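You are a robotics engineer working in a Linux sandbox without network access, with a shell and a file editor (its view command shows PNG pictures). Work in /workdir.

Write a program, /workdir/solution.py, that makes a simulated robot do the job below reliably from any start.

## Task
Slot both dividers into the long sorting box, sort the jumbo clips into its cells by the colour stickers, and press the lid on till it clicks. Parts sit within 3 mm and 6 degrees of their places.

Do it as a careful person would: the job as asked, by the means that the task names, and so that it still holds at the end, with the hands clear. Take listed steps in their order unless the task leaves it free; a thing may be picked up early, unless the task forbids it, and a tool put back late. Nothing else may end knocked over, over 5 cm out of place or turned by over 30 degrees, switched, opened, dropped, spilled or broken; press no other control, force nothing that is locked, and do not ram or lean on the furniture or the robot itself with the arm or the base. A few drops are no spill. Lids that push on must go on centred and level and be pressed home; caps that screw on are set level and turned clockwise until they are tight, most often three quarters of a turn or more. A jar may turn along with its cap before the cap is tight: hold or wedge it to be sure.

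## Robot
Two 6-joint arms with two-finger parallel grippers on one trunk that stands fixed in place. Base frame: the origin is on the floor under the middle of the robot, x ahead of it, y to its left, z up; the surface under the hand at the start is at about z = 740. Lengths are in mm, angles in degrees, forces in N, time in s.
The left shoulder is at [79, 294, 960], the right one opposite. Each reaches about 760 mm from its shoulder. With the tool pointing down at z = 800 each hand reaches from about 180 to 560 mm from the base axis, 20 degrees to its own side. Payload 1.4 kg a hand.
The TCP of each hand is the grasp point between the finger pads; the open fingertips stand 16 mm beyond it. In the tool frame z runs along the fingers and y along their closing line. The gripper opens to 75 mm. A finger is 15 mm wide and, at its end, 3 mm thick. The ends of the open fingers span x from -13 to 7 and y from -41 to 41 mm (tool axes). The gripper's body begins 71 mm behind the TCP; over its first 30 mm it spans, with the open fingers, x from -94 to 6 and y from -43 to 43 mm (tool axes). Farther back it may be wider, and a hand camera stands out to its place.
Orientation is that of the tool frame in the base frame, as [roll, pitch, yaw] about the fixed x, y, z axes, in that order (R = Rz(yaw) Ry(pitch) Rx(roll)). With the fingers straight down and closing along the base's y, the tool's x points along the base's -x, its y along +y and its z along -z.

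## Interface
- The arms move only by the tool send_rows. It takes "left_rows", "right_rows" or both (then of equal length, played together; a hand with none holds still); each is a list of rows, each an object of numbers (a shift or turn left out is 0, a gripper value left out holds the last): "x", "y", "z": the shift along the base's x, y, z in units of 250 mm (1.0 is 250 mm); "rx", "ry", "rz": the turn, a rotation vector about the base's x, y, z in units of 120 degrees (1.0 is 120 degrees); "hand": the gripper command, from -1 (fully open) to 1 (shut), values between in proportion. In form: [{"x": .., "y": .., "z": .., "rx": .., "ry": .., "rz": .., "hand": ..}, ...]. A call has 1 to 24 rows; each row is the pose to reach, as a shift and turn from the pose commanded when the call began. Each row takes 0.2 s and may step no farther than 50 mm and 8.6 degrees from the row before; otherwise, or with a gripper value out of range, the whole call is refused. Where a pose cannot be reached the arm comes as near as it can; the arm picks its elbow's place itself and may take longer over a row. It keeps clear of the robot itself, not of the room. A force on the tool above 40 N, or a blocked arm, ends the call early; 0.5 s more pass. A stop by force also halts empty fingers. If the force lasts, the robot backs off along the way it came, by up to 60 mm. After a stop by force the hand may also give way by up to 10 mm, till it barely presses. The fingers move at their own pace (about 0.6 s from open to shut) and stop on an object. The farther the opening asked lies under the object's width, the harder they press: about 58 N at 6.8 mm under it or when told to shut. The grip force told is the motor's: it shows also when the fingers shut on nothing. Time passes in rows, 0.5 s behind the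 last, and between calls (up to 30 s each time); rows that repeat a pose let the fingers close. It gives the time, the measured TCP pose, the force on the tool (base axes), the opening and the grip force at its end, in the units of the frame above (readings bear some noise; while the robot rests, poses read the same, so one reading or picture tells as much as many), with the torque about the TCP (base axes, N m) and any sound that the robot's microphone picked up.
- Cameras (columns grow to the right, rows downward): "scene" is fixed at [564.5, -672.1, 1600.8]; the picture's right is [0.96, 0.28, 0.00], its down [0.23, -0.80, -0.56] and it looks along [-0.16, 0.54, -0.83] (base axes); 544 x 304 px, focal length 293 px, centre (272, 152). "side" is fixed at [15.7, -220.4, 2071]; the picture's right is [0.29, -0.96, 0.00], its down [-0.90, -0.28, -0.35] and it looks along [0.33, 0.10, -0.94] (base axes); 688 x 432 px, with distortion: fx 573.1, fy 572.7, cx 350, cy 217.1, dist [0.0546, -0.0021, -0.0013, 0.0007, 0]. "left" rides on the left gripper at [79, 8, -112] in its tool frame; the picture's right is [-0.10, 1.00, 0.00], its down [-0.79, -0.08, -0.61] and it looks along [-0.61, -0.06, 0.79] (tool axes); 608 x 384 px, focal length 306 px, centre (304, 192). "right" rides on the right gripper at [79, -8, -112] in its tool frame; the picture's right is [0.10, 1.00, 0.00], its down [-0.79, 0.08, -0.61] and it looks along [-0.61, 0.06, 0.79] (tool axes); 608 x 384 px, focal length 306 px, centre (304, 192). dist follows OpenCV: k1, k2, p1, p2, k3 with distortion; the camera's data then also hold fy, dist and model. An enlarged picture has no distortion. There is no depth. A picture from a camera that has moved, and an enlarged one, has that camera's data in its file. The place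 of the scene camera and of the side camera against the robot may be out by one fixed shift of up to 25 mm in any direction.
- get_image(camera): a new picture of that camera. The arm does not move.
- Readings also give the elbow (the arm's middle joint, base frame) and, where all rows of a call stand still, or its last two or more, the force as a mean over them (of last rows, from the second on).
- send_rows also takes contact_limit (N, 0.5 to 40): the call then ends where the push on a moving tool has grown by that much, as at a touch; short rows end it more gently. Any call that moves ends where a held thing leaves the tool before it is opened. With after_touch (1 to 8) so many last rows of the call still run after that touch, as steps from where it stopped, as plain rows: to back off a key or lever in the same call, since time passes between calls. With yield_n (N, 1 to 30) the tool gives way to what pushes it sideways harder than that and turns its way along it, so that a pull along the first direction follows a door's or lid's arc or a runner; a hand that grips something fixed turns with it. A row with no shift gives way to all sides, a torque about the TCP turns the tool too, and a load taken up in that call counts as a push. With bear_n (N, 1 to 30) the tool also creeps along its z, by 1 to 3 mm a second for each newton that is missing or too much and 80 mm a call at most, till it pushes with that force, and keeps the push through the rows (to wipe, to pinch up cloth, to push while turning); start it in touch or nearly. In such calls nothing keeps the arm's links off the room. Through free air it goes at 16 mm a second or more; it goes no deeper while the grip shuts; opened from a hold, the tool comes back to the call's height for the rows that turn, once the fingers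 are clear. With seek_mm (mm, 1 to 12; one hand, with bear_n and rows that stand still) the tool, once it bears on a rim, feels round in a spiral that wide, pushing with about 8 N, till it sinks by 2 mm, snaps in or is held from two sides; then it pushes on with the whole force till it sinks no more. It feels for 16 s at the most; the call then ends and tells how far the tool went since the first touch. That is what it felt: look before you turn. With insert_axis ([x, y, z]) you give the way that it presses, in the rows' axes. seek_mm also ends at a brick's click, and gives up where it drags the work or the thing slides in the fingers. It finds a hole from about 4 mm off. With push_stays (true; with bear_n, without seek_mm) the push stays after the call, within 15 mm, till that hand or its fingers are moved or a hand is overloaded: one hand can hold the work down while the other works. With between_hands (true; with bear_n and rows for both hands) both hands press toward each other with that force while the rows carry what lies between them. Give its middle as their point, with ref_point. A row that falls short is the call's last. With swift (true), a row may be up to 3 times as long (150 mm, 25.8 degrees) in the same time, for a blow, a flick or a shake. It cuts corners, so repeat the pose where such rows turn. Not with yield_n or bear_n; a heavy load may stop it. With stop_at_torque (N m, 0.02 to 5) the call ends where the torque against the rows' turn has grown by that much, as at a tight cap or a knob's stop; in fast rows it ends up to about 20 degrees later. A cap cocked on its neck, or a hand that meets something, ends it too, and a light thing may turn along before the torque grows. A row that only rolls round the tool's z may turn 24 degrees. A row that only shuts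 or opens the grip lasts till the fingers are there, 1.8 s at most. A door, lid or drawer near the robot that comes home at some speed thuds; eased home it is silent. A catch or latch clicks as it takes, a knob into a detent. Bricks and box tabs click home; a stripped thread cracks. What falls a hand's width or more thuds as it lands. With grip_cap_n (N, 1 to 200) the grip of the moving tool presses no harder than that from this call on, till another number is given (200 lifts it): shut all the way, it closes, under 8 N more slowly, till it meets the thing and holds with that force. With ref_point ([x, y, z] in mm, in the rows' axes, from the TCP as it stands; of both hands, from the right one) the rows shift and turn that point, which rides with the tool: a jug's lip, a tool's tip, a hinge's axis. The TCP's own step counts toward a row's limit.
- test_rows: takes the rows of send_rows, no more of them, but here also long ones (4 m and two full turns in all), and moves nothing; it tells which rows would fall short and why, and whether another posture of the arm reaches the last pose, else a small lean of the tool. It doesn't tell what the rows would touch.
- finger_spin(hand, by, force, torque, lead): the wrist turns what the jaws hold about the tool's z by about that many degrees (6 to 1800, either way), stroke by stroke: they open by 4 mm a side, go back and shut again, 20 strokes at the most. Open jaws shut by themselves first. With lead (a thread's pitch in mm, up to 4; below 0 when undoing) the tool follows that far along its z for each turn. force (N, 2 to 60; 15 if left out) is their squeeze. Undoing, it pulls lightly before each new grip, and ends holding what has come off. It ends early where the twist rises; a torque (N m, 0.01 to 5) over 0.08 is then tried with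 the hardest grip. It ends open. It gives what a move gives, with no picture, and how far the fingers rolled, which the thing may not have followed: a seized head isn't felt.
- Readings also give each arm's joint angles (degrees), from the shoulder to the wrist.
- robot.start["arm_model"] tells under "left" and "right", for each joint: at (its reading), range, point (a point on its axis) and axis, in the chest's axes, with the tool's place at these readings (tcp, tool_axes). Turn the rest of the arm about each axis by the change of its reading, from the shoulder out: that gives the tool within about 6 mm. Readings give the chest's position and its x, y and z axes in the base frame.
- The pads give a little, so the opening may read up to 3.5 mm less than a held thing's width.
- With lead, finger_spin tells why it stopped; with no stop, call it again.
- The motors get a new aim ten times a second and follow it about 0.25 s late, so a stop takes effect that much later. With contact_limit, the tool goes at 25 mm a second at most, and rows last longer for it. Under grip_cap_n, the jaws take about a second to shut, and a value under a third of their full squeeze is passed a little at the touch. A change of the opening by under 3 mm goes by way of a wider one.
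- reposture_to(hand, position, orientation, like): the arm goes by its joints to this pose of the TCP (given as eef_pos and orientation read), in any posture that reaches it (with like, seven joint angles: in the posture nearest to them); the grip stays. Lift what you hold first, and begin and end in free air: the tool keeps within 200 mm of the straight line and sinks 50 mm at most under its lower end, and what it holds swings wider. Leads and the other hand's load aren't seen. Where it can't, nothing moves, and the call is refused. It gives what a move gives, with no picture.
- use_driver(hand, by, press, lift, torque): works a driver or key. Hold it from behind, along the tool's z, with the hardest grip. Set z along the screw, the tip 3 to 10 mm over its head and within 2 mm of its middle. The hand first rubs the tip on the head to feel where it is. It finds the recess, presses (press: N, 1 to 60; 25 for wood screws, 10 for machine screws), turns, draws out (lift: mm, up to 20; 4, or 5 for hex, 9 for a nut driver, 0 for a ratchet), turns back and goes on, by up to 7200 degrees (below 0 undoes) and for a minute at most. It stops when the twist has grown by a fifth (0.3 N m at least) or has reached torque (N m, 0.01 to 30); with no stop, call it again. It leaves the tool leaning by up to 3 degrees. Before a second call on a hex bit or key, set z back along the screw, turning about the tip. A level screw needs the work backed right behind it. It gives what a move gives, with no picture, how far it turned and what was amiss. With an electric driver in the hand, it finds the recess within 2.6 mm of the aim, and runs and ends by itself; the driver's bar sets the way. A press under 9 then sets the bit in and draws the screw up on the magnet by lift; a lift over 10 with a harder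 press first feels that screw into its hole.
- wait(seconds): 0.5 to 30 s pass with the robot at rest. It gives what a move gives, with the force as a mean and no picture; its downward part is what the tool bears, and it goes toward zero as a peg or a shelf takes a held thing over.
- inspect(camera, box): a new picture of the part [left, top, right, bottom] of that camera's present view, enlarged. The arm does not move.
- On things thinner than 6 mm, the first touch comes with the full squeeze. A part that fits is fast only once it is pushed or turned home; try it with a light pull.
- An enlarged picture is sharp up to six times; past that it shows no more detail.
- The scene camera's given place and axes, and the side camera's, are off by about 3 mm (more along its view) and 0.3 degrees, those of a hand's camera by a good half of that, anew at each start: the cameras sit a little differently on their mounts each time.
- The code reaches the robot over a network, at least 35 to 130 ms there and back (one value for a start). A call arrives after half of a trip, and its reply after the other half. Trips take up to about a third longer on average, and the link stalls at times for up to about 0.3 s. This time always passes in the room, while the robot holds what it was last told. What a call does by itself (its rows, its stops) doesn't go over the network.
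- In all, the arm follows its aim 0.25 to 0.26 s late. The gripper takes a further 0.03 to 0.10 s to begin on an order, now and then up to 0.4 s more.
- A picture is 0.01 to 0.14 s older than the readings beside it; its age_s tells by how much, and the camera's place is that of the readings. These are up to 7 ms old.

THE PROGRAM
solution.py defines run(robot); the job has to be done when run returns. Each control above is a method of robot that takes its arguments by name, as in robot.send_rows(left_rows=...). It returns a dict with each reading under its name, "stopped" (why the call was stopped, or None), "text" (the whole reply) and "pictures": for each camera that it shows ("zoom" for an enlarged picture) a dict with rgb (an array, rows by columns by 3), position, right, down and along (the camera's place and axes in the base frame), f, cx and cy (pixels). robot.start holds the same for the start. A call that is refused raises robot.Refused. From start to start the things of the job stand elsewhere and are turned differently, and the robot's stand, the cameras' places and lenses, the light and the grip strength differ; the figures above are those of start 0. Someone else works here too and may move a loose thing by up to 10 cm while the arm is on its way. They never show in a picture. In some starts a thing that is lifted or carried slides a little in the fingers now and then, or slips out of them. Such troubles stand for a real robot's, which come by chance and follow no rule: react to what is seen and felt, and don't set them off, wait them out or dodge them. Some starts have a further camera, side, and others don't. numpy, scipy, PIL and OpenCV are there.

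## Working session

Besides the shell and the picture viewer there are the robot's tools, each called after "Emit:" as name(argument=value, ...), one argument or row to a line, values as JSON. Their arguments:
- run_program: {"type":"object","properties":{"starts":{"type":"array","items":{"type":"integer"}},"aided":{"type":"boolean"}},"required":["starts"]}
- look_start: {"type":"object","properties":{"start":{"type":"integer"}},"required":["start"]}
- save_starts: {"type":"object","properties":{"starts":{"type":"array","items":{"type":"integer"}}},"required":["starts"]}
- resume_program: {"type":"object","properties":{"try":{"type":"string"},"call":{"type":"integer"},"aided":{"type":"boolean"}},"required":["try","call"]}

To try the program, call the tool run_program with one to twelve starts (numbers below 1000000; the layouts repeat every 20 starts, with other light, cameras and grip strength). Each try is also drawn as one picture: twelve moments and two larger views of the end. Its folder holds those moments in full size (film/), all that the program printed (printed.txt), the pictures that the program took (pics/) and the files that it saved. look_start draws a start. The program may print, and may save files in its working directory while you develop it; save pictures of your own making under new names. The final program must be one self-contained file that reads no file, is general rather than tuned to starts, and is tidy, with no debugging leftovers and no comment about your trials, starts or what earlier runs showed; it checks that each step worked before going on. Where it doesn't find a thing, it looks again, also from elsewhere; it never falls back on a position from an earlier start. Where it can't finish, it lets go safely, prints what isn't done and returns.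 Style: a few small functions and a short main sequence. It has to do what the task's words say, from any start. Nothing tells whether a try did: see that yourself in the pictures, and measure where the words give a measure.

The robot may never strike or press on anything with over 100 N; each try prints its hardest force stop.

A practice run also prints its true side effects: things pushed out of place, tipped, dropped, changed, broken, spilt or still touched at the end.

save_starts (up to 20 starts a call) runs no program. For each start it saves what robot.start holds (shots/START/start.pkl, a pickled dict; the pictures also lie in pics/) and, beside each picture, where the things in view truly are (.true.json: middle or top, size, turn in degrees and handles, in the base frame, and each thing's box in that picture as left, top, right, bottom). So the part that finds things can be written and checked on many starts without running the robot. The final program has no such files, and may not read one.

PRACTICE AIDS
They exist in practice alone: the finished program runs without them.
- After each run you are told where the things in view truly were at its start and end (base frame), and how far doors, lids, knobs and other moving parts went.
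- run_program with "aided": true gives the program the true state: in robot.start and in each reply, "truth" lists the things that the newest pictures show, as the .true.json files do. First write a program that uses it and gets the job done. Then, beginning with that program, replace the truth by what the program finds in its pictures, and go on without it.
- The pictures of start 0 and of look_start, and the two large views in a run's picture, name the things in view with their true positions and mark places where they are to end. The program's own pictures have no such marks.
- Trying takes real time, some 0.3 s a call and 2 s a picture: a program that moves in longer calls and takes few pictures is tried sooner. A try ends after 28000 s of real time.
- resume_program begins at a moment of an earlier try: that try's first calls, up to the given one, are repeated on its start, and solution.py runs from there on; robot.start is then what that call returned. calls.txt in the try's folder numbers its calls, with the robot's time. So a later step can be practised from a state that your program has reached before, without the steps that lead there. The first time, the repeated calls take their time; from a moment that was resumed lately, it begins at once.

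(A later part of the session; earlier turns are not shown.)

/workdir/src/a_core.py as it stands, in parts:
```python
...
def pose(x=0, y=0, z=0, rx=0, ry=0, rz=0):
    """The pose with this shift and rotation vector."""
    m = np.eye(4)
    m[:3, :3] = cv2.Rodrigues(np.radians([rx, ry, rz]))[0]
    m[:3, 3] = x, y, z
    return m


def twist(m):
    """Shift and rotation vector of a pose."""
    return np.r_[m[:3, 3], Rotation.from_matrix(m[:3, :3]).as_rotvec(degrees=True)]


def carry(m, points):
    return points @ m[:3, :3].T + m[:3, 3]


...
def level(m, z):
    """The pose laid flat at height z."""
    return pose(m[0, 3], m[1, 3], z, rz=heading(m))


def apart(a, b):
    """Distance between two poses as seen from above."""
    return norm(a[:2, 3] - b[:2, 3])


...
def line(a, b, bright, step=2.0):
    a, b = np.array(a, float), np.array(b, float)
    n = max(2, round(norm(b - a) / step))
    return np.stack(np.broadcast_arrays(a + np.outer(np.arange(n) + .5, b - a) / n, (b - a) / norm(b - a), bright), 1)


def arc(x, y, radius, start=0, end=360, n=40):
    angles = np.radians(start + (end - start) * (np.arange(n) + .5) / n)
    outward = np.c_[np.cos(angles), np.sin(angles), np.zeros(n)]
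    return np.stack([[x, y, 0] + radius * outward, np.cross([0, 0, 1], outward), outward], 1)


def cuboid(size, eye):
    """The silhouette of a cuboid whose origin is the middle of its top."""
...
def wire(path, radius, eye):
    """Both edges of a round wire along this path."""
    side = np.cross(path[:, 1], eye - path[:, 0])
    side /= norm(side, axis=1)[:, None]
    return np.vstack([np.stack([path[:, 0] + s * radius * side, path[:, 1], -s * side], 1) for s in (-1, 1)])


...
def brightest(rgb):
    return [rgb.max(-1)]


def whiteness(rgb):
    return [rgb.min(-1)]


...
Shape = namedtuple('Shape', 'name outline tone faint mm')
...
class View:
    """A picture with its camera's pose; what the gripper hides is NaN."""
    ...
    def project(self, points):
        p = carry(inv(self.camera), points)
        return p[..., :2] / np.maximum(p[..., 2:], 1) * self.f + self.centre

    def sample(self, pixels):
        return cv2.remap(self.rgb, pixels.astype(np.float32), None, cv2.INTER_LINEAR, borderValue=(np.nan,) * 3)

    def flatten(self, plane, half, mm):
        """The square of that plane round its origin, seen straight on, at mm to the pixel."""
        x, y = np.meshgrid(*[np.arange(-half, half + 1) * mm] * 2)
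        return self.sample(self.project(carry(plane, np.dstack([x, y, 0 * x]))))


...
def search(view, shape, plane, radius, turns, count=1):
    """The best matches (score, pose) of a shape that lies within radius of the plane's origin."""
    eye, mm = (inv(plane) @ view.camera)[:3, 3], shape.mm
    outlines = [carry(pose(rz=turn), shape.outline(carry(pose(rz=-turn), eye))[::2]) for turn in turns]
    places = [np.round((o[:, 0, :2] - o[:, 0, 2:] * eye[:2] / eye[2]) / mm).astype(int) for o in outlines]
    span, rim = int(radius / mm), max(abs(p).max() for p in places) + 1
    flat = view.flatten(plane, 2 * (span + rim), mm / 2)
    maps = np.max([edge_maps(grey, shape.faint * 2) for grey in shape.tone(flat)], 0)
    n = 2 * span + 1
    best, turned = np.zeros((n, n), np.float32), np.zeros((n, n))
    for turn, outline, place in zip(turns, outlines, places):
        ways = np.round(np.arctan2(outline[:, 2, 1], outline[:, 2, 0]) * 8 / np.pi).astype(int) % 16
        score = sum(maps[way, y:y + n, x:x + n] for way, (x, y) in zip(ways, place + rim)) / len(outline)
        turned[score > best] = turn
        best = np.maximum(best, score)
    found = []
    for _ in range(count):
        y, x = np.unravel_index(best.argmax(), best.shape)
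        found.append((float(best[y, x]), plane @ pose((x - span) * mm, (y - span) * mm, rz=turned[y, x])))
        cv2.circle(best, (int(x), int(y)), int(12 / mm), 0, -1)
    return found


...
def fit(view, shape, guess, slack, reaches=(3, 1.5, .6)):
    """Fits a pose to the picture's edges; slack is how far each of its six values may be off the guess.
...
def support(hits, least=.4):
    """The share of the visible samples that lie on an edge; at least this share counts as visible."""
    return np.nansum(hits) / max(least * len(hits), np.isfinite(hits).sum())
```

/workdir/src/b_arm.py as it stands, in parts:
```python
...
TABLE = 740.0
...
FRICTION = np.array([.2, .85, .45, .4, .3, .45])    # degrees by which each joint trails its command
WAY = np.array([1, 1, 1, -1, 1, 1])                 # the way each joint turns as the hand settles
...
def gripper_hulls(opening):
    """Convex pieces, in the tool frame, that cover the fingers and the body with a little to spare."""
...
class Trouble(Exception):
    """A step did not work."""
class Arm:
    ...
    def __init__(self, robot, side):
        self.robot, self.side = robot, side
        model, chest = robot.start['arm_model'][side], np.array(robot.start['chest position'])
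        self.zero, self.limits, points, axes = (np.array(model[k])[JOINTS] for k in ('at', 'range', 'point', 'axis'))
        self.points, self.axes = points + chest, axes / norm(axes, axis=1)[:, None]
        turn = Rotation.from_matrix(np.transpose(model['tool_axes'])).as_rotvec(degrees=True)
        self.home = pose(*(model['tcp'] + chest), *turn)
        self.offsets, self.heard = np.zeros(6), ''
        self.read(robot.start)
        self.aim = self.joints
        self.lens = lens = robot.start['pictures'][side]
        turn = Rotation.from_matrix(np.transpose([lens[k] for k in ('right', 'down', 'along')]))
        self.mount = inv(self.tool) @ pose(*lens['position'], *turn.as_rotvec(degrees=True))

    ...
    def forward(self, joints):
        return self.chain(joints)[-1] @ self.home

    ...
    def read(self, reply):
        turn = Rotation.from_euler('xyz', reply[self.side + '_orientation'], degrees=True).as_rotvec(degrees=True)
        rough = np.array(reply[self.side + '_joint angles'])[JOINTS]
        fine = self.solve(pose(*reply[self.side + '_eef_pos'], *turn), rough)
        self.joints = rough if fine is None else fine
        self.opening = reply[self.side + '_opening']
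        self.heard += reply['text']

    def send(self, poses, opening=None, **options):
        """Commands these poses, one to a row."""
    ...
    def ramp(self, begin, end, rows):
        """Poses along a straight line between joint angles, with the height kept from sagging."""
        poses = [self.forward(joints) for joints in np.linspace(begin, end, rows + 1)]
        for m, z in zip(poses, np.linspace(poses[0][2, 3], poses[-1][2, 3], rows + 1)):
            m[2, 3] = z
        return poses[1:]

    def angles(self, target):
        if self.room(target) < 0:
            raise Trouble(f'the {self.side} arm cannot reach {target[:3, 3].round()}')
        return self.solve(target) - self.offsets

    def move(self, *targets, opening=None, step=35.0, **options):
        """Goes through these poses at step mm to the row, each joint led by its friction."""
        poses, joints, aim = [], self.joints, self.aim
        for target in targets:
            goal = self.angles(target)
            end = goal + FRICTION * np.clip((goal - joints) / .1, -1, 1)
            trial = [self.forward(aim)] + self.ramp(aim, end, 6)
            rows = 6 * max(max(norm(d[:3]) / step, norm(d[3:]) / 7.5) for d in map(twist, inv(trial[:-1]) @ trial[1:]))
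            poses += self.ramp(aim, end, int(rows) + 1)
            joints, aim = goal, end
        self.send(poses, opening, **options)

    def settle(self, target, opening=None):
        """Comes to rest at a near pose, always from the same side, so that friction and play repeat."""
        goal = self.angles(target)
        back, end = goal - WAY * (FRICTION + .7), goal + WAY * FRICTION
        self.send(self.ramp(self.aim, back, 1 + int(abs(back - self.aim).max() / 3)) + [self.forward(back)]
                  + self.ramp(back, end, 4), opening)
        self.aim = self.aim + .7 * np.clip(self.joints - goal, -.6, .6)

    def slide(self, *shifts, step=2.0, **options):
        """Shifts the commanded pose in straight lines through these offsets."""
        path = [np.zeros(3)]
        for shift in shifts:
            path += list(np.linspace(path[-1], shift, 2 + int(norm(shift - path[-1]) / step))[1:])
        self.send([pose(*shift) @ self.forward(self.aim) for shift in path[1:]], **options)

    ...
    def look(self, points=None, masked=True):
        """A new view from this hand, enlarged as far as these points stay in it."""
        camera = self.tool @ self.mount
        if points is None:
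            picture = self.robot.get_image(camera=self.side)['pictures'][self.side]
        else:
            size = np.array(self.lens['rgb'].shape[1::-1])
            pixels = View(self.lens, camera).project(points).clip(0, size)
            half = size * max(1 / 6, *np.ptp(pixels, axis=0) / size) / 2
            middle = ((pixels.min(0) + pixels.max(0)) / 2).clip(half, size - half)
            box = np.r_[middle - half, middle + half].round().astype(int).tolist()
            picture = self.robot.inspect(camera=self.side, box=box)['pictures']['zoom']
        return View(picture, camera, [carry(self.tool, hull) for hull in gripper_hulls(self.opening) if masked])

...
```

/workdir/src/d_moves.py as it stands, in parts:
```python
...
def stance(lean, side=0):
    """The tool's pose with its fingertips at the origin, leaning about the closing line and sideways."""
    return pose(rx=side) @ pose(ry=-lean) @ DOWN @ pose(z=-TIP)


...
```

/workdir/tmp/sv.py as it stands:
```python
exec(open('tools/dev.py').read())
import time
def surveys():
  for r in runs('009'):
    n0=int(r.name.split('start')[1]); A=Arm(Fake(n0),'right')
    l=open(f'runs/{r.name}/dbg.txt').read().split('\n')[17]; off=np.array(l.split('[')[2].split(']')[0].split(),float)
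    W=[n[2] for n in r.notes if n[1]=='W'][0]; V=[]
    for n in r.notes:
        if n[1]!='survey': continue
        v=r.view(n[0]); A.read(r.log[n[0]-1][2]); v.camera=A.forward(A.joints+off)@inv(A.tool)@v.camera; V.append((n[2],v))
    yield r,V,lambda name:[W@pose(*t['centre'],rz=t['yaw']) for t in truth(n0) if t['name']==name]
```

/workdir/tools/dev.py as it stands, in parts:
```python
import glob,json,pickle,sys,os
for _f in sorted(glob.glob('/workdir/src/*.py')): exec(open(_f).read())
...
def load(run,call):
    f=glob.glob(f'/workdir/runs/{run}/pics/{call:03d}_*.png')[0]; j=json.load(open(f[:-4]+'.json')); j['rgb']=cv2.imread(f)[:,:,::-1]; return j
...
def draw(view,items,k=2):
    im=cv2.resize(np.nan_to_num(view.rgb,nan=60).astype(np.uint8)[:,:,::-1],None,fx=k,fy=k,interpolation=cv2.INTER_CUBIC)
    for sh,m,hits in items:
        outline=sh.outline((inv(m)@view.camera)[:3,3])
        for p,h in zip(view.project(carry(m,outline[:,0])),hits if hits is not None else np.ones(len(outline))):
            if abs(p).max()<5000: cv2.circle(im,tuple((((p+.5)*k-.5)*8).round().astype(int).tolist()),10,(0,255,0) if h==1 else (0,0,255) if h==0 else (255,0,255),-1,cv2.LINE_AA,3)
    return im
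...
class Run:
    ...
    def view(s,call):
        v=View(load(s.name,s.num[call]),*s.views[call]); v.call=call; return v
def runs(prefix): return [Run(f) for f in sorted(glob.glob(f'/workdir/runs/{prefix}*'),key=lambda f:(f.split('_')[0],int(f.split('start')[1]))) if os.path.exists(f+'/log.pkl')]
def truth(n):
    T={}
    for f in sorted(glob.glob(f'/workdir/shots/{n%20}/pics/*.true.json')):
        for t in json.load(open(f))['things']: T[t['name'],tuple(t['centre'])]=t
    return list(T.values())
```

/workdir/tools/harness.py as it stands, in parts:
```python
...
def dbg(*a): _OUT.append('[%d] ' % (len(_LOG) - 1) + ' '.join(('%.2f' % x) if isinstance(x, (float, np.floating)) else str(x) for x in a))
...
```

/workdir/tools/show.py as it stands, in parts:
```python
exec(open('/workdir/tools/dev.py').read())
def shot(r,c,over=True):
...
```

```bash
cd /workdir
cat > src/c_things.py <<'E'


# ---------------------------------------------------------------- the things of the job

FLOOR, RIM = TABLE + 1.3, 19.7                      # the box's frame lies on its floor; its rim is this far above
CELLS = [(x * 59.85, y * 12.45) for x, y in [(-1, -1), (0, -1), (0, 1), (1, -1), (1, 1)]]
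RINGS = np.vstack([arc(x, y, 10.5) for x, y in CELLS])
CLIP_PATH = np.vstack([line((-11.3, 4.75, 0), (19.5, 4.75, 0), 0), arc(19.5, 0, 4.75, -90, 90, 14),
                       line((19.5, -4.75, 0), (-20.3, -4.75, 0), 0), arc(-20.3, -.83, 3.92, 90, 270, 14),
                       line((-20.3, 3.1, 0), (8.3, 3.1, 0), 0), arc(8.3, 0, 3.1, -90, 90, 10),
                       line((8.3, -3.1, 0), (-9, -3.1, 0), 0)])


def box_outline(eye):
    walls = cuboid((180, 51, 21), eye - [0, 0, RIM])[::2]
    walls[:, 0, 2] += RIM
    return np.vstack([RINGS, walls])


def block_outline(eye):
    """The block's silhouette, the edges of its top and the near lips of its two slots."""
    lips = [line((x + 1.3 * near, -20, 0), (x + 1.3 * near, 20, 0), (near, 0, 0))
            for x in (-25, 25) for near in [np.sign(eye[0] - x)]]
    return np.vstack([cuboid((90, 40, 14), eye)[::2], cuboid((90, 40, .01), np.array([0, 0, 1])), *lips])


def divider_outline(eye):
    """What shows of a divider between the fingers: its top, and the bottom and sides of both legs."""
    near = .9 * np.sign(eye[0])
    edges = [line((-near, -19, 0), (-near, 19, 0), (0, 0, -1))]
    for s in (-1, 1):
        edges += [line((near, 2.5 * s, -18), (near, 22 * s, -18), (0, 0, 1), 1.3),
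                  line((near, 23.5 * s, -17), (near, 23.5 * s, -9), (0, -s, 0), .6),
                  line((near, 1.6 * s, -17), (near, 1.6 * s, -12), (0, s, 0), 1)]
    return np.vstack(edges)


BOX = Shape('box', box_outline, lambda rgb: brightest(rgb) + whiteness(rgb), 1, 2)
STICKERS = Shape('stickers', lambda eye: RINGS, brightest, 1, 2)
BLOCK = Shape('block', block_outline, woodiness, 1, 2)
STANDING = Shape('standing divider', lambda eye: cuboid((1.8, 47, 10), eye), contrast, 1, 1)
DIVIDER = Shape('divider', divider_outline, contrast, 1.5, .7)
CLIP = Shape('clip', lambda eye: wire(CLIP_PATH, .75, eye), brightest, 2, 1)
LID = Shape('lid', lambda eye: cuboid((184, 55, 9), eye), whiteness, 1, 2)
FLAT = (5, 5, 3, .4, .4, 5)                         # slack of a thing that lies level
HALF_TURN = pose(rz=180)


def around(at, length, width):
    """The corners of a rectangle about this pose."""
    return carry(at, np.array(list(product((-length / 2, length / 2), (-width / 2, width / 2), [0]))))


def fit_clip(view, guess, slack):
    """Fits a clip either way round and either side up; the pose given keeps the sense of the guess."""
    turns = [np.eye(4), HALF_TURN, pose(rx=180), pose(ry=180)]
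    fits = [(*fit(view, CLIP, guess @ turn, slack, (1.2, .7, .4)), turn) for turn in turns]
    at, hits, turn = max(fits, key=lambda f: support(f[1]))
    return at @ turn, hits
E
cat > tmp/t.py <<'E'
exec(open('tools/dev.py').read())
print('block at hover')
for r in runs('009'):
    W=[n[2] for n in r.notes if n[1]=='W'][0]; t=[t for t in truth(int(r.name.split('start')[1])) if 'block' in t['name']][0]; K=W@pose(*t['centre'][:2],754,rz=t['yaw']); o=[]
    for n in r.notes:
        if n[1]!='divider': continue
        v=r.view(n[0]); g=search(v,BLOCK,K,16,range(-6,7,2))[0][1]; m,h=fit(v,BLOCK,g,FLAT,(3,1.5,.6))
        x=25*np.sign((inv(K)@n[2])[0,3]); d,hd=fit(v,STANDING,m@pose(x,z=10),(1,2,1,1,3,1),(2,1,.5))
        o.append('%.2f %s %.2f %s'%(support(h),twist(inv(K)@m)[:3].round(1),support(hd),twist(inv(m@pose(x,z=10))@d)[:3].round(1)))
    print(r.name,' | '.join(o).replace('  ',' '))
for name,cs in [('010_start7',[11,13,15,17,52,54,56,58]),('010_start12',[11,13,44,46])]:
    r=Run(name); K=level([f[4] for f in r.fits if f[0]==11][0],754)
    for c in cs:
        v=r.view(c); g=search(v,BLOCK,K,16,range(-6,7,2))[0][1]; m,h=fit(v,BLOCK,g,FLAT,(3,1.5,.6))
        print(name,c,'%.2f'%support(h),twist(inv(K)@m),['%.2f'%support(fit(v,STANDING,m@pose(x,z=10),(1,2,1,1,3,1),(2,1,.5))[1]) for x in(-25,25)])
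    for n in r.notes:
        if n[1]!='divheld': continue
        v=View(load(r.name,r.num[n[0]]),r.views[n[0]][0]); G=n[2]@inv(pose(z=-7)@stance(0))
        g=search(v,DIVIDER,G,9,[-4,0,4])[0][1]; m,h=fit(v,DIVIDER,g,(3,1,3,3,5,3),(2,1,.5,.3))
        print(n[0],'%.2f'%support(h),twist(inv(G)@m),'bottom',carry(inv(G)@m,np.array([0,0,-18.])))
E
python tmp/t.py
```

```text
block at hover
009_start0 0.95 [ 2.7 0.1 -1.1] 0.93 [ 0.1 -0.1 0.2] | 0.92 [ 1.3 0.2 -1.5] 0.92 [ 0.3 -0. -0.3] | 0.96 [ 2.2 -1.3 -0.9] 0.92 [ 0.3 0. -0.2] | 0.94 [ 1.2 0.3 -1.2] 0.99 [ 0.3 -0. -0.3]
009_start1 0.90 [ 6.  4.4 -0.7] 0.97 [-0.1 -0.1 0.7] | 0.90 [ 5.4 3.8 -1. ] 0.94 [-0.1 -0.1 0.5] | 0.93 [ 5.2 4.8 -0.7] 0.98 [ 0.1 -0.1 0.4] | 0.92 [ 5.4 5.3 -0.8] 0.97 [ 0.1 -0.  0.2]
009_start2 0.89 [ 2.7 2.4 -0.6] 0.87 [-0.1 -0.1 0.6] | 0.93 [2. 1.5 0.1] 0.97 [ 0.5 0. -0.3] | 0.93 [ 2.4 2.4 -0.5] 0.96 [ 0.3 -0.1 -0.1] | 0.91 [ 2.1 1.9 -0.5] 0.93 [ 0.5 -0. -0.3]
009_start5 0.89 [ 3.3 1. -0.4] 0.94 [-0.1 -0.2 0.8] | 0.82 [ 1.1 0.9 -0.9] 0.88 [ 0. -0.  0.2] | 0.90 [ 1.6 0.2 -0.4] 0.92 [ 0.3 -0.  0.1] | 0.87 [ 1.4 1.5 -0.4] 0.93 [ 0.5 0. -0.3]
009_start7 0.81 [ 1.2 -2.1 -0.7] 0.90 [ 0. -0.1 0.3] | 0.78 [ 0.3 -2.1 -0.6] 0.99 [ 0.1 0. -0. ] | 0.76 [-0.2 -3.6 0.1] 0.79 [ 0.5 0.2 -0.7] | 0.72 [-13.7 -1.7 -0.1] 0.26 [ 0.1 -0.2 -0.2]
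009_start12 0.79 [-2.1 -1.1 0.7] 0.82 [ 0.3 0. -0.5] | 0.68 [-1.1 -1.7 -0. ] 0.86 [ 0.6 0. -0.4] | 0.78 [-1.9 -2.3 1. ] 0.90 [ 0.7 0. -0.7] | 0.83 [-1.5 -1.6 -0.2] 0.78 [ 0.5 0. -0.2]
009_start13 0.96 [3.3 1.1 0.5] 0.94 [ 0.8 -0.  0.1] | 0.92 [3. 1.7 0.2] 0.94 [ 0.5 0.1 -0.4] | 0.82 [4.8 2.8 0.7] 0.94 [ 0.5 -0. -0.5] | 0.86 [ 3.5 2. -0.9] 0.97 [0.8 0. 0.2]
009_start17 0.97 [ 1.2 1.6 -1.4] 0.93 [ 0.8 -0.  0.1] | 0.92 [ 0.7 0.7 -1.1] 0.98 [ 0.7 0. -0.1] | 0.92 [ 1.7 1.7 -1.7] 0.96 [ 0.8 -0.  0.1] | 0.91 [ 1.8 1.5 -1.8] 0.96 [ 0.7 -0. -0. ]
010_start7 11 0.77 [ 0.48  0.06  0.11 -0.24 -0.46  0.02] ['0.98', '0.96']
010_start7 13 0.75 [-0.53  0.68 -0.45 -0.24 -0.5   0.32] ['0.94', '0.96']
010_start7 15 0.69 [ 0.07  0.54 -0.35 -0.45 -0.26  0.35] ['0.93', '0.97']
010_start7 17 0.71 [-0.44  0.8  -0.33 -0.38 -0.37  0.38] ['0.96', '0.98']
010_start7 52 0.75 [-1.97 -0.4   0.33  0.1  -0.    0.13] ['0.57', '0.94']
010_start7 54 0.73 [-3.05 -0.23 -1.13 -0.13  0.1   0.52] ['0.37', '0.97']
010_start7 56 0.77 [-2.71  0.14 -1.35 -0.18  0.09  0.59] ['0.49', '0.96']
010_start7 58 0.80 [-2.84 -0.   -0.49 -0.2  -0.43  0.38] ['0.48', '0.90']
22 0.87 [ 4.74 -0.37  2.56  0.81 -2.29  0.59] bottom [  5.46  -0.11 -15.42]
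37 0.88 [ 4.95 -0.39  2.25  0.82 -2.11  0.53] bottom [  5.61  -0.12 -15.74]
40 0.86 [ 5.04 -0.37  2.11  1.05 -2.07  0.67] bottom [  5.69  -0.03 -15.87]
43 0.89 [ 4.97 -0.37  2.22  0.99 -2.09  0.62] bottom [  5.63  -0.06 -15.77]
46 0.89 [ 4.98 -0.35  2.2   0.92 -2.08  0.58] bottom [  5.64  -0.06 -15.78]
48 0.67 [ 6.31 -1.94  3.11  2.68 -2.48  2.72] bottom [  7.06  -1.09 -14.85]
010_start12 11 0.74 [-0.05  0.    0.43 -0.13  0.34 -0.  ] ['0.79', '0.94']
010_start12 13 0.73 [-1.13 -0.05 -0.5  -0.28  0.15  0.35] ['0.68', '0.94']
010_start12 44 0.82 [-1.26 -0.18  0.02 -0.09  0.88  0.16] ['0.40', '0.97']
010_start12 46 0.81 [-2.7  -0.5  -0.67 -0.26  0.7   0.37] ['0.52', '0.93']
20 0.89 [ 0.35 -0.09 -0.04  0.02 -2.73 -0.16] bottom [  1.2   -0.09 -18.02]
29 0.88 [ 0.46 -0.24 -0.21  0.97 -2.67  0.36] bottom [  1.3    0.07 -18.19]
32 0.96 [-0.39 -0.56  1.1   1.01 -3.08  0.37] bottom [  0.58  -0.24 -16.87]
35 0.81 [ 0.59 -0.24  1.24  0.24  0.31 -0.03] bottom [  0.49  -0.16 -16.76]
38 0.72 [ 1.05 -0.12  1.75 -0.22  2.78 -0.3 ] bottom [  0.17  -0.19 -16.23]
40 0.58 [ 7.18 -2.9   1.13  2.26 -2.46  0.42] bottom [  7.95  -2.18 -16.84]
51 0.67 [ 0.1  -0.08  1.15  0.35  0.41  0.38] bottom [ -0.03   0.03 -16.85]
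70 0.87 [-0.11 -0.3  -0.16  1.24 -2.57  0.82] bottom [  0.7    0.09 -18.14]
73 0.73 [ 0.86  0.1   1.55 -0.69  3.74 -0.25] bottom [ -0.31  -0.12 -16.41]
76 0.80 [ 1.23  0.23  0.77 -0.55  3.53 -0.17] bottom [  0.13   0.06 -17.19]
79 0.69 [ 0.7  -0.    1.87 -0.48  3.76 -0.12] bottom [ -0.48  -0.15 -16.1 ]
81 0.53 [ 6.72 -2.82  1.78  0.16 -0.38 -0.44] bottom [  6.84  -2.77 -16.22]
```

```bash
cd /workdir && cat > tmp/t.py <<'E'
exec(open('tools/dev.py').read())
ims=[]
for name,cs in [('010_start7',[37]),('010_start12',[29,51,73])]:
    r=Run(name)
    for n in r.notes:
        if n[1]!='divheld' or n[0] not in cs: continue
        v=View(load(r.name,r.num[n[0]]),r.views[n[0]][0]); G=n[2]@inv(pose(z=-7)@stance(0))
        g=search(v,DIVIDER,G,9,[-4,0,4])[0][1]; m,h=fit(v,DIVIDER,g,(3,1,3,3,5,3),(2,1,.5,.3)); print(twist(inv(G)@g))
        v.rgb=255*(v.rgb/255)**.7; ims.append(draw(v,[(DIVIDER,m,h)],2)[(340 if '7' in name else 230):][:340])
cv2.imwrite('tmp/a.png',np.vstack(ims))
E
python tmp/t.py
```

```text
[ 7.  -0.7  0.   0.  -0.  -0. ]
[ 2.8  0.   0.  -0.  -0.  -0. ]
[ 2.8  0.7  0.  -0.   0.   0. ]
[ 2.1 -0.7  0.   0.  -0.   0. ]
```

View /workdir/tmp/a.png

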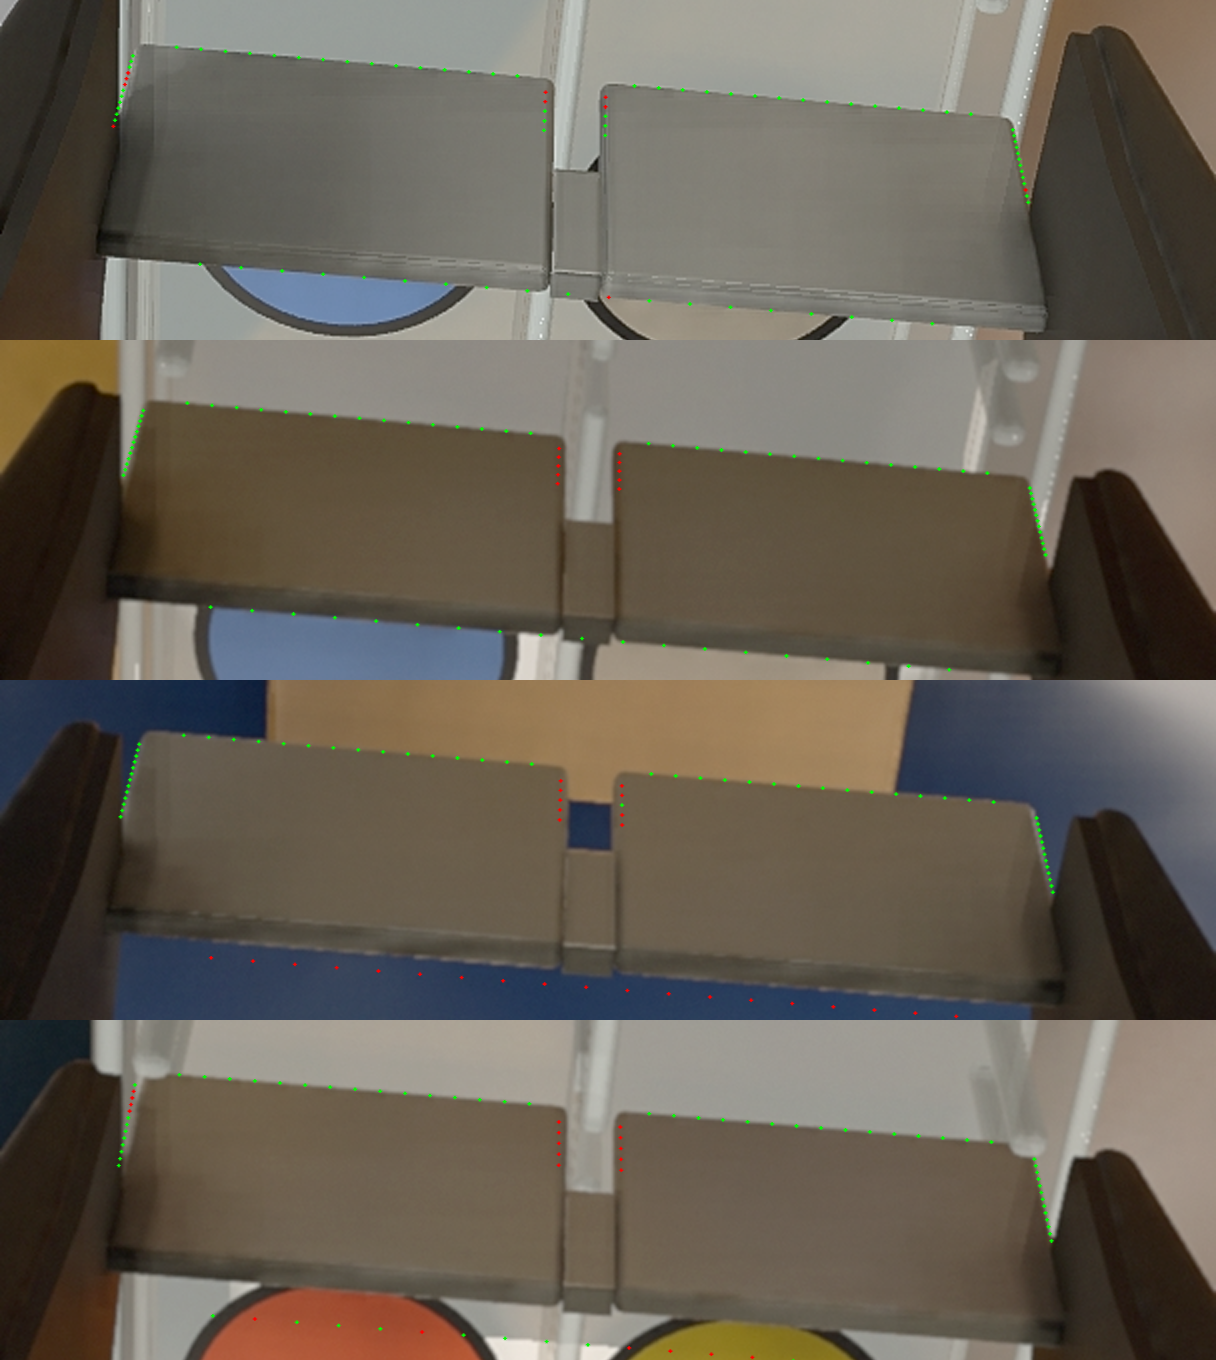

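```bash
cd /workdir && python - <<'E'
s=open('src/a_core.py').read()
s=s.replace("    places = [np.round((o[:, 0, :2] - o[:, 0, 2:] * eye[:2] / eye[2]) / mm).astype(int) for o in outlines]\n",
"    places = [eye + (o[:, 0] - eye) * eye[2] / (eye[2] - o[:, 0, 2:]) for o in outlines]\n    places = [np.round(place[:, :2] / mm).astype(int) for place in places]\n")
s=s.replace('''    def flatten(self''','''    def colour(self, points):
        """The median colour at those of these points that show."""
        colours = self.sample(self.project(points)[None])[0]
        colours = colours[np.isfinite(colours[:, 0])]
        return np.median(colours, 0) + 1 if len(colours) else np.ones(3)

    def flatten(self''')
open('src/a_core.py','w').write(s)
s=open('src/b_arm.py').read()
s=s.replace("""            joints, aim = goal, end
        self.send(poses, opening, **options)
""","""            joints, aim = goal, end
        self.send(poses, opening, **options)
        if abs(self.joints - joints).max() > 4:
            self.aim = self.joints
            raise Trouble(f'the {self.side} arm fell short')
""")
a=s.index("        goal = self.angles(target)\n        back, end"); b=s.index("    def slide")
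s=s[:a]+'''        above, goal = self.angles(pose(z=3) @ target), self.angles(target)
        back, lead = above - WAY * (FRICTION + .7), WAY * FRICTION
        self.send(self.ramp(self.aim, back, 1 + int(abs(back - self.aim).max() / 3)) + [self.forward(back)]
                  + self.ramp(back, above + lead, 3) + self.ramp(above + lead, goal + lead, 2), opening)
        self.aim = self.aim + gain * np.clip(self.joints - goal, -.8, .8)

'''+s[b:]
s=s.replace("def settle(self, target, opening=None):","def settle(self, target, gain, opening=None):").replace('so that friction and play repeat."""','so that friction and play repeat.\n\n        This share of the miss is learnt for the next moves."""')
open('src/b_arm.py','w').write(s)
s=open('src/c_things.py').read()
s=s.replace("near = .9 * np.sign(eye[0])","near = .75 * np.sign(eye[0])").replace("line((-near, -19, 0), (-near, 19, 0), (0, 0, -1))","line((-near, -19, -.1), (-near, 19, -.1), (0, 0, -1), 1.3)").replace("(near, 2.5 * s, -18), (near, 22 * s, -18)","(near, 2.5 * s, -17.9), (near, 22 * s, -17.9)").replace("1.6 * s","1.3 * s")
s=s[:s.index("FLAT = ")]+'''
FLAT = (5, 5, 3, .4, .4, 5)                         # the slack of a thing that lies level
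LOOSE = (8, 8, 10, 5, 5, 5)
HALF_TURN = pose(rz=180)


def fit_any_way(view, shape, guess, slack):
    """The support and pose of a shape; a clip is tried either way round and either side up."""
    turns = [np.eye(4), HALF_TURN, pose(rx=180), pose(ry=180)] if shape is CLIP else [np.eye(4)]
    reaches = (1.3, .7, .4) if shape is CLIP else np.geomspace(2.3 * shape.mm, .4, 4)
    fits = [(*fit(view, shape, guess @ turn, slack, reaches), turn) for turn in turns]
    return max(((support(hits), at @ turn) for at, hits, turn in fits), key=first)


def see(arm, shape, guess, radius=8, slack=FLAT, least=.6):
    """Looks closely at a thing that should be within radius of the guess, and gives its pose."""
    points = carry(guess, shape.outline(np.array([1, 1, 300]))[:, 0])
    corners = np.array(list(product((-radius - 4, radius + 4), (-radius - 4, radius + 4), [0])))
    view = arm.look(np.vstack(points + corners[:, None]), masked=shape is not DIVIDER)
    guesses = [guess] + [at for _, at in search(view, shape, guess, radius, range(-6, 7, 2), 2)]
    share, at = max((fit_any_way(view, shape, at, slack) for at in guesses), key=first)
    dbg('see', shape.name, share, twist(inv(guess) @ at), at[2, 3])
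    if share < least:
        raise Trouble(f'the {shape.name} is not where it was')
    return at


def hue(view, at, outline):
    colour = view.colour(carry(at, outline[:, 0]))
    return colour / colour.max()
'''
open('src/c_things.py','w').write(s)
s=open('src/a_core.py').read()
s=s.replace("def apart(a, b):","def first(pair):\n    return pair[0]\n\n\ndef apart(a, b):")
open('src/a_core.py','w').write(s)
s=open('src/b_arm.py').read()
s=s.replace("        return View(picture, camera, [carry(self.tool, hull) for hull in gripper_hulls(self.opening) if masked])","        self.view = View(picture, camera, [carry(self.tool, hull) for hull in gripper_hulls(self.opening) if masked])\n        return self.view")
s=s.replace("self.offsets, self.heard = np.zeros(6), ''","self.offsets, self.heard, self.view = np.zeros(6), '', None")
open('src/b_arm.py','w').write(s)
s=open('tools/dev.py').read()
s=s.replace("import glob,json","dbg=note=lambda *a:None\nimport glob,json")
open('tools/dev.py','w').write(s)
E
cat > tmp/t.py <<'E'
exec(open('tmp/sv.py').read())
for tone in (brightest,contrast):
  CLIP=CLIP._replace(tone=tone); t=time.time()
  for r,V,T in surveys():
    C=T('jumbo clip'); good=[(0,0)]*len(C); bad=[]; H=[]
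    for spot,v in V:
      for sc,g in search(v,CLIP,pose(*spot,751),130,range(0,180,5),14):
        if sc<.4: continue
        s,m=fit_any_way(v,CLIP,g,(5,5,8,3,3,5)); d=[apart(m,c) for c in C]; i=np.argmin(d)
        if d[i]<14: good[i]=max(good[i],(round(s,2),round(sc,2)))
        else: bad.append((round(s,2),round(sc,2)))
    print(r.name,np.array(good)[:,0],np.array(good)[:,1].min(),'| bad',len(bad),np.array(sorted(bad)[::-1][:3]).ravel())
  print((time.time()-t)/8)
E
python tmp/t.py
```

```text
009_start0 [0.91 0.95 0.85 0.79 0.78 0.82 0.78 0.78 0.75 0.78] 0.75 | bad 32 [0.54 0.69 0.49 0.69 0.47 0.68]
009_start1 [0.85 0.87 0.79 0.88 0.78 0.8  0.78 0.79 0.77 0.78] 0.72 | bad 23 [0.47 0.64 0.46 0.56 0.45 0.4 ]
009_start2 [0.97 0.83 0.91 0.89 0.86 0.94 0.86 0.82 0.9  0.88] 0.8 | bad 28 [0.54 0.46 0.5  0.67 0.49 0.62]
009_start5 [0.79 0.78 0.91 0.81 0.78 0.8  0.79 0.79 0.78 0.81] 0.54 | bad 32 [0.44 0.61 0.44 0.41 0.42 0.48]
009_start7 [0.88 0.82 0.79 0.79 0.89 0.85 0.81 0.88 0.79 0.78] 0.48 | bad 31 [0.51 0.66 0.48 0.42 0.45 0.45]
009_start12 [0.69 0.65 0.71 0.77 0.8  0.68 0.84 0.68 0.83 0.64] 0.61 | bad 27 [0.58 0.5  0.47 0.45 0.47 0.44]
009_start13 [0.88 0.79 0.8  0.87 0.83 0.91 0.8  0.83 0.78 0.79] 0.73 | bad 28 [0.51 0.52 0.47 0.52 0.46 0.55]
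009_start17 [0.93 0.91 0.85 0.9  0.83 0.96 0.87 0.81 0.83 0.85] 0.74 | bad 23 [0.52 0.62 0.52 0.48 0.49 0.67]
4.252169042825699
009_start0 [0.83 0.6  0.84 0.61 0.77 0.55 0.77 0.76 0.66 0.78] 0.8 | bad 115 [0.72 0.61 0.69 0.69 0.68 0.7 ]
009_start1 [0.84 0.78 0.82 0.89 0.77 0.78 0.59 0.76 0.73 0.77] 0.74 | bad 101 [0.57 0.51 0.54 0.52 0.52 0.54]
009_start2 [0.84 0.71 0.88 0.56 0.94 0.57 0.62 0.79 0.79 0.9 ] 0.83 | bad 112 [0.71 0.55 0.7  0.64 0.7  0.58]
009_start5 [0.46 0.57 0.89 0.6  0.59 0.6  0.77 0.78 0.69 0.77] 0.5 | bad 103 [0.65 0.65 0.62 0.61 0.54 0.62]
009_start7 [0.49 0.88 0.78 0.62 0.84 0.59 0.58 0.51 0.83 0.78] 0.82 | bad 100 [0.69 0.63 0.68 0.64 0.68 0.62]
009_start12 [0.46 0.54 0.61 0.44 0.54 0.58 0.58 0.48 0.71 0.61] 0.62 | bad 92 [0.66 0.7  0.65 0.6  0.61 0.68]
009_start13 [0.55 0.66 0.8  0.9  0.59 0.82 0.8  0.56 0.76 0.59] 0.69 | bad 98 [0.65 0.71 0.64 0.65 0.62 0.67]
009_start17 [0.83 0.59 0.82 0.88 0.78 0.54 0.9  0.79 0.8  0.78] 0.57 | bad 89 [0.63 0.59 0.62 0.58 0.61 0.59]
7.822886079549789
```

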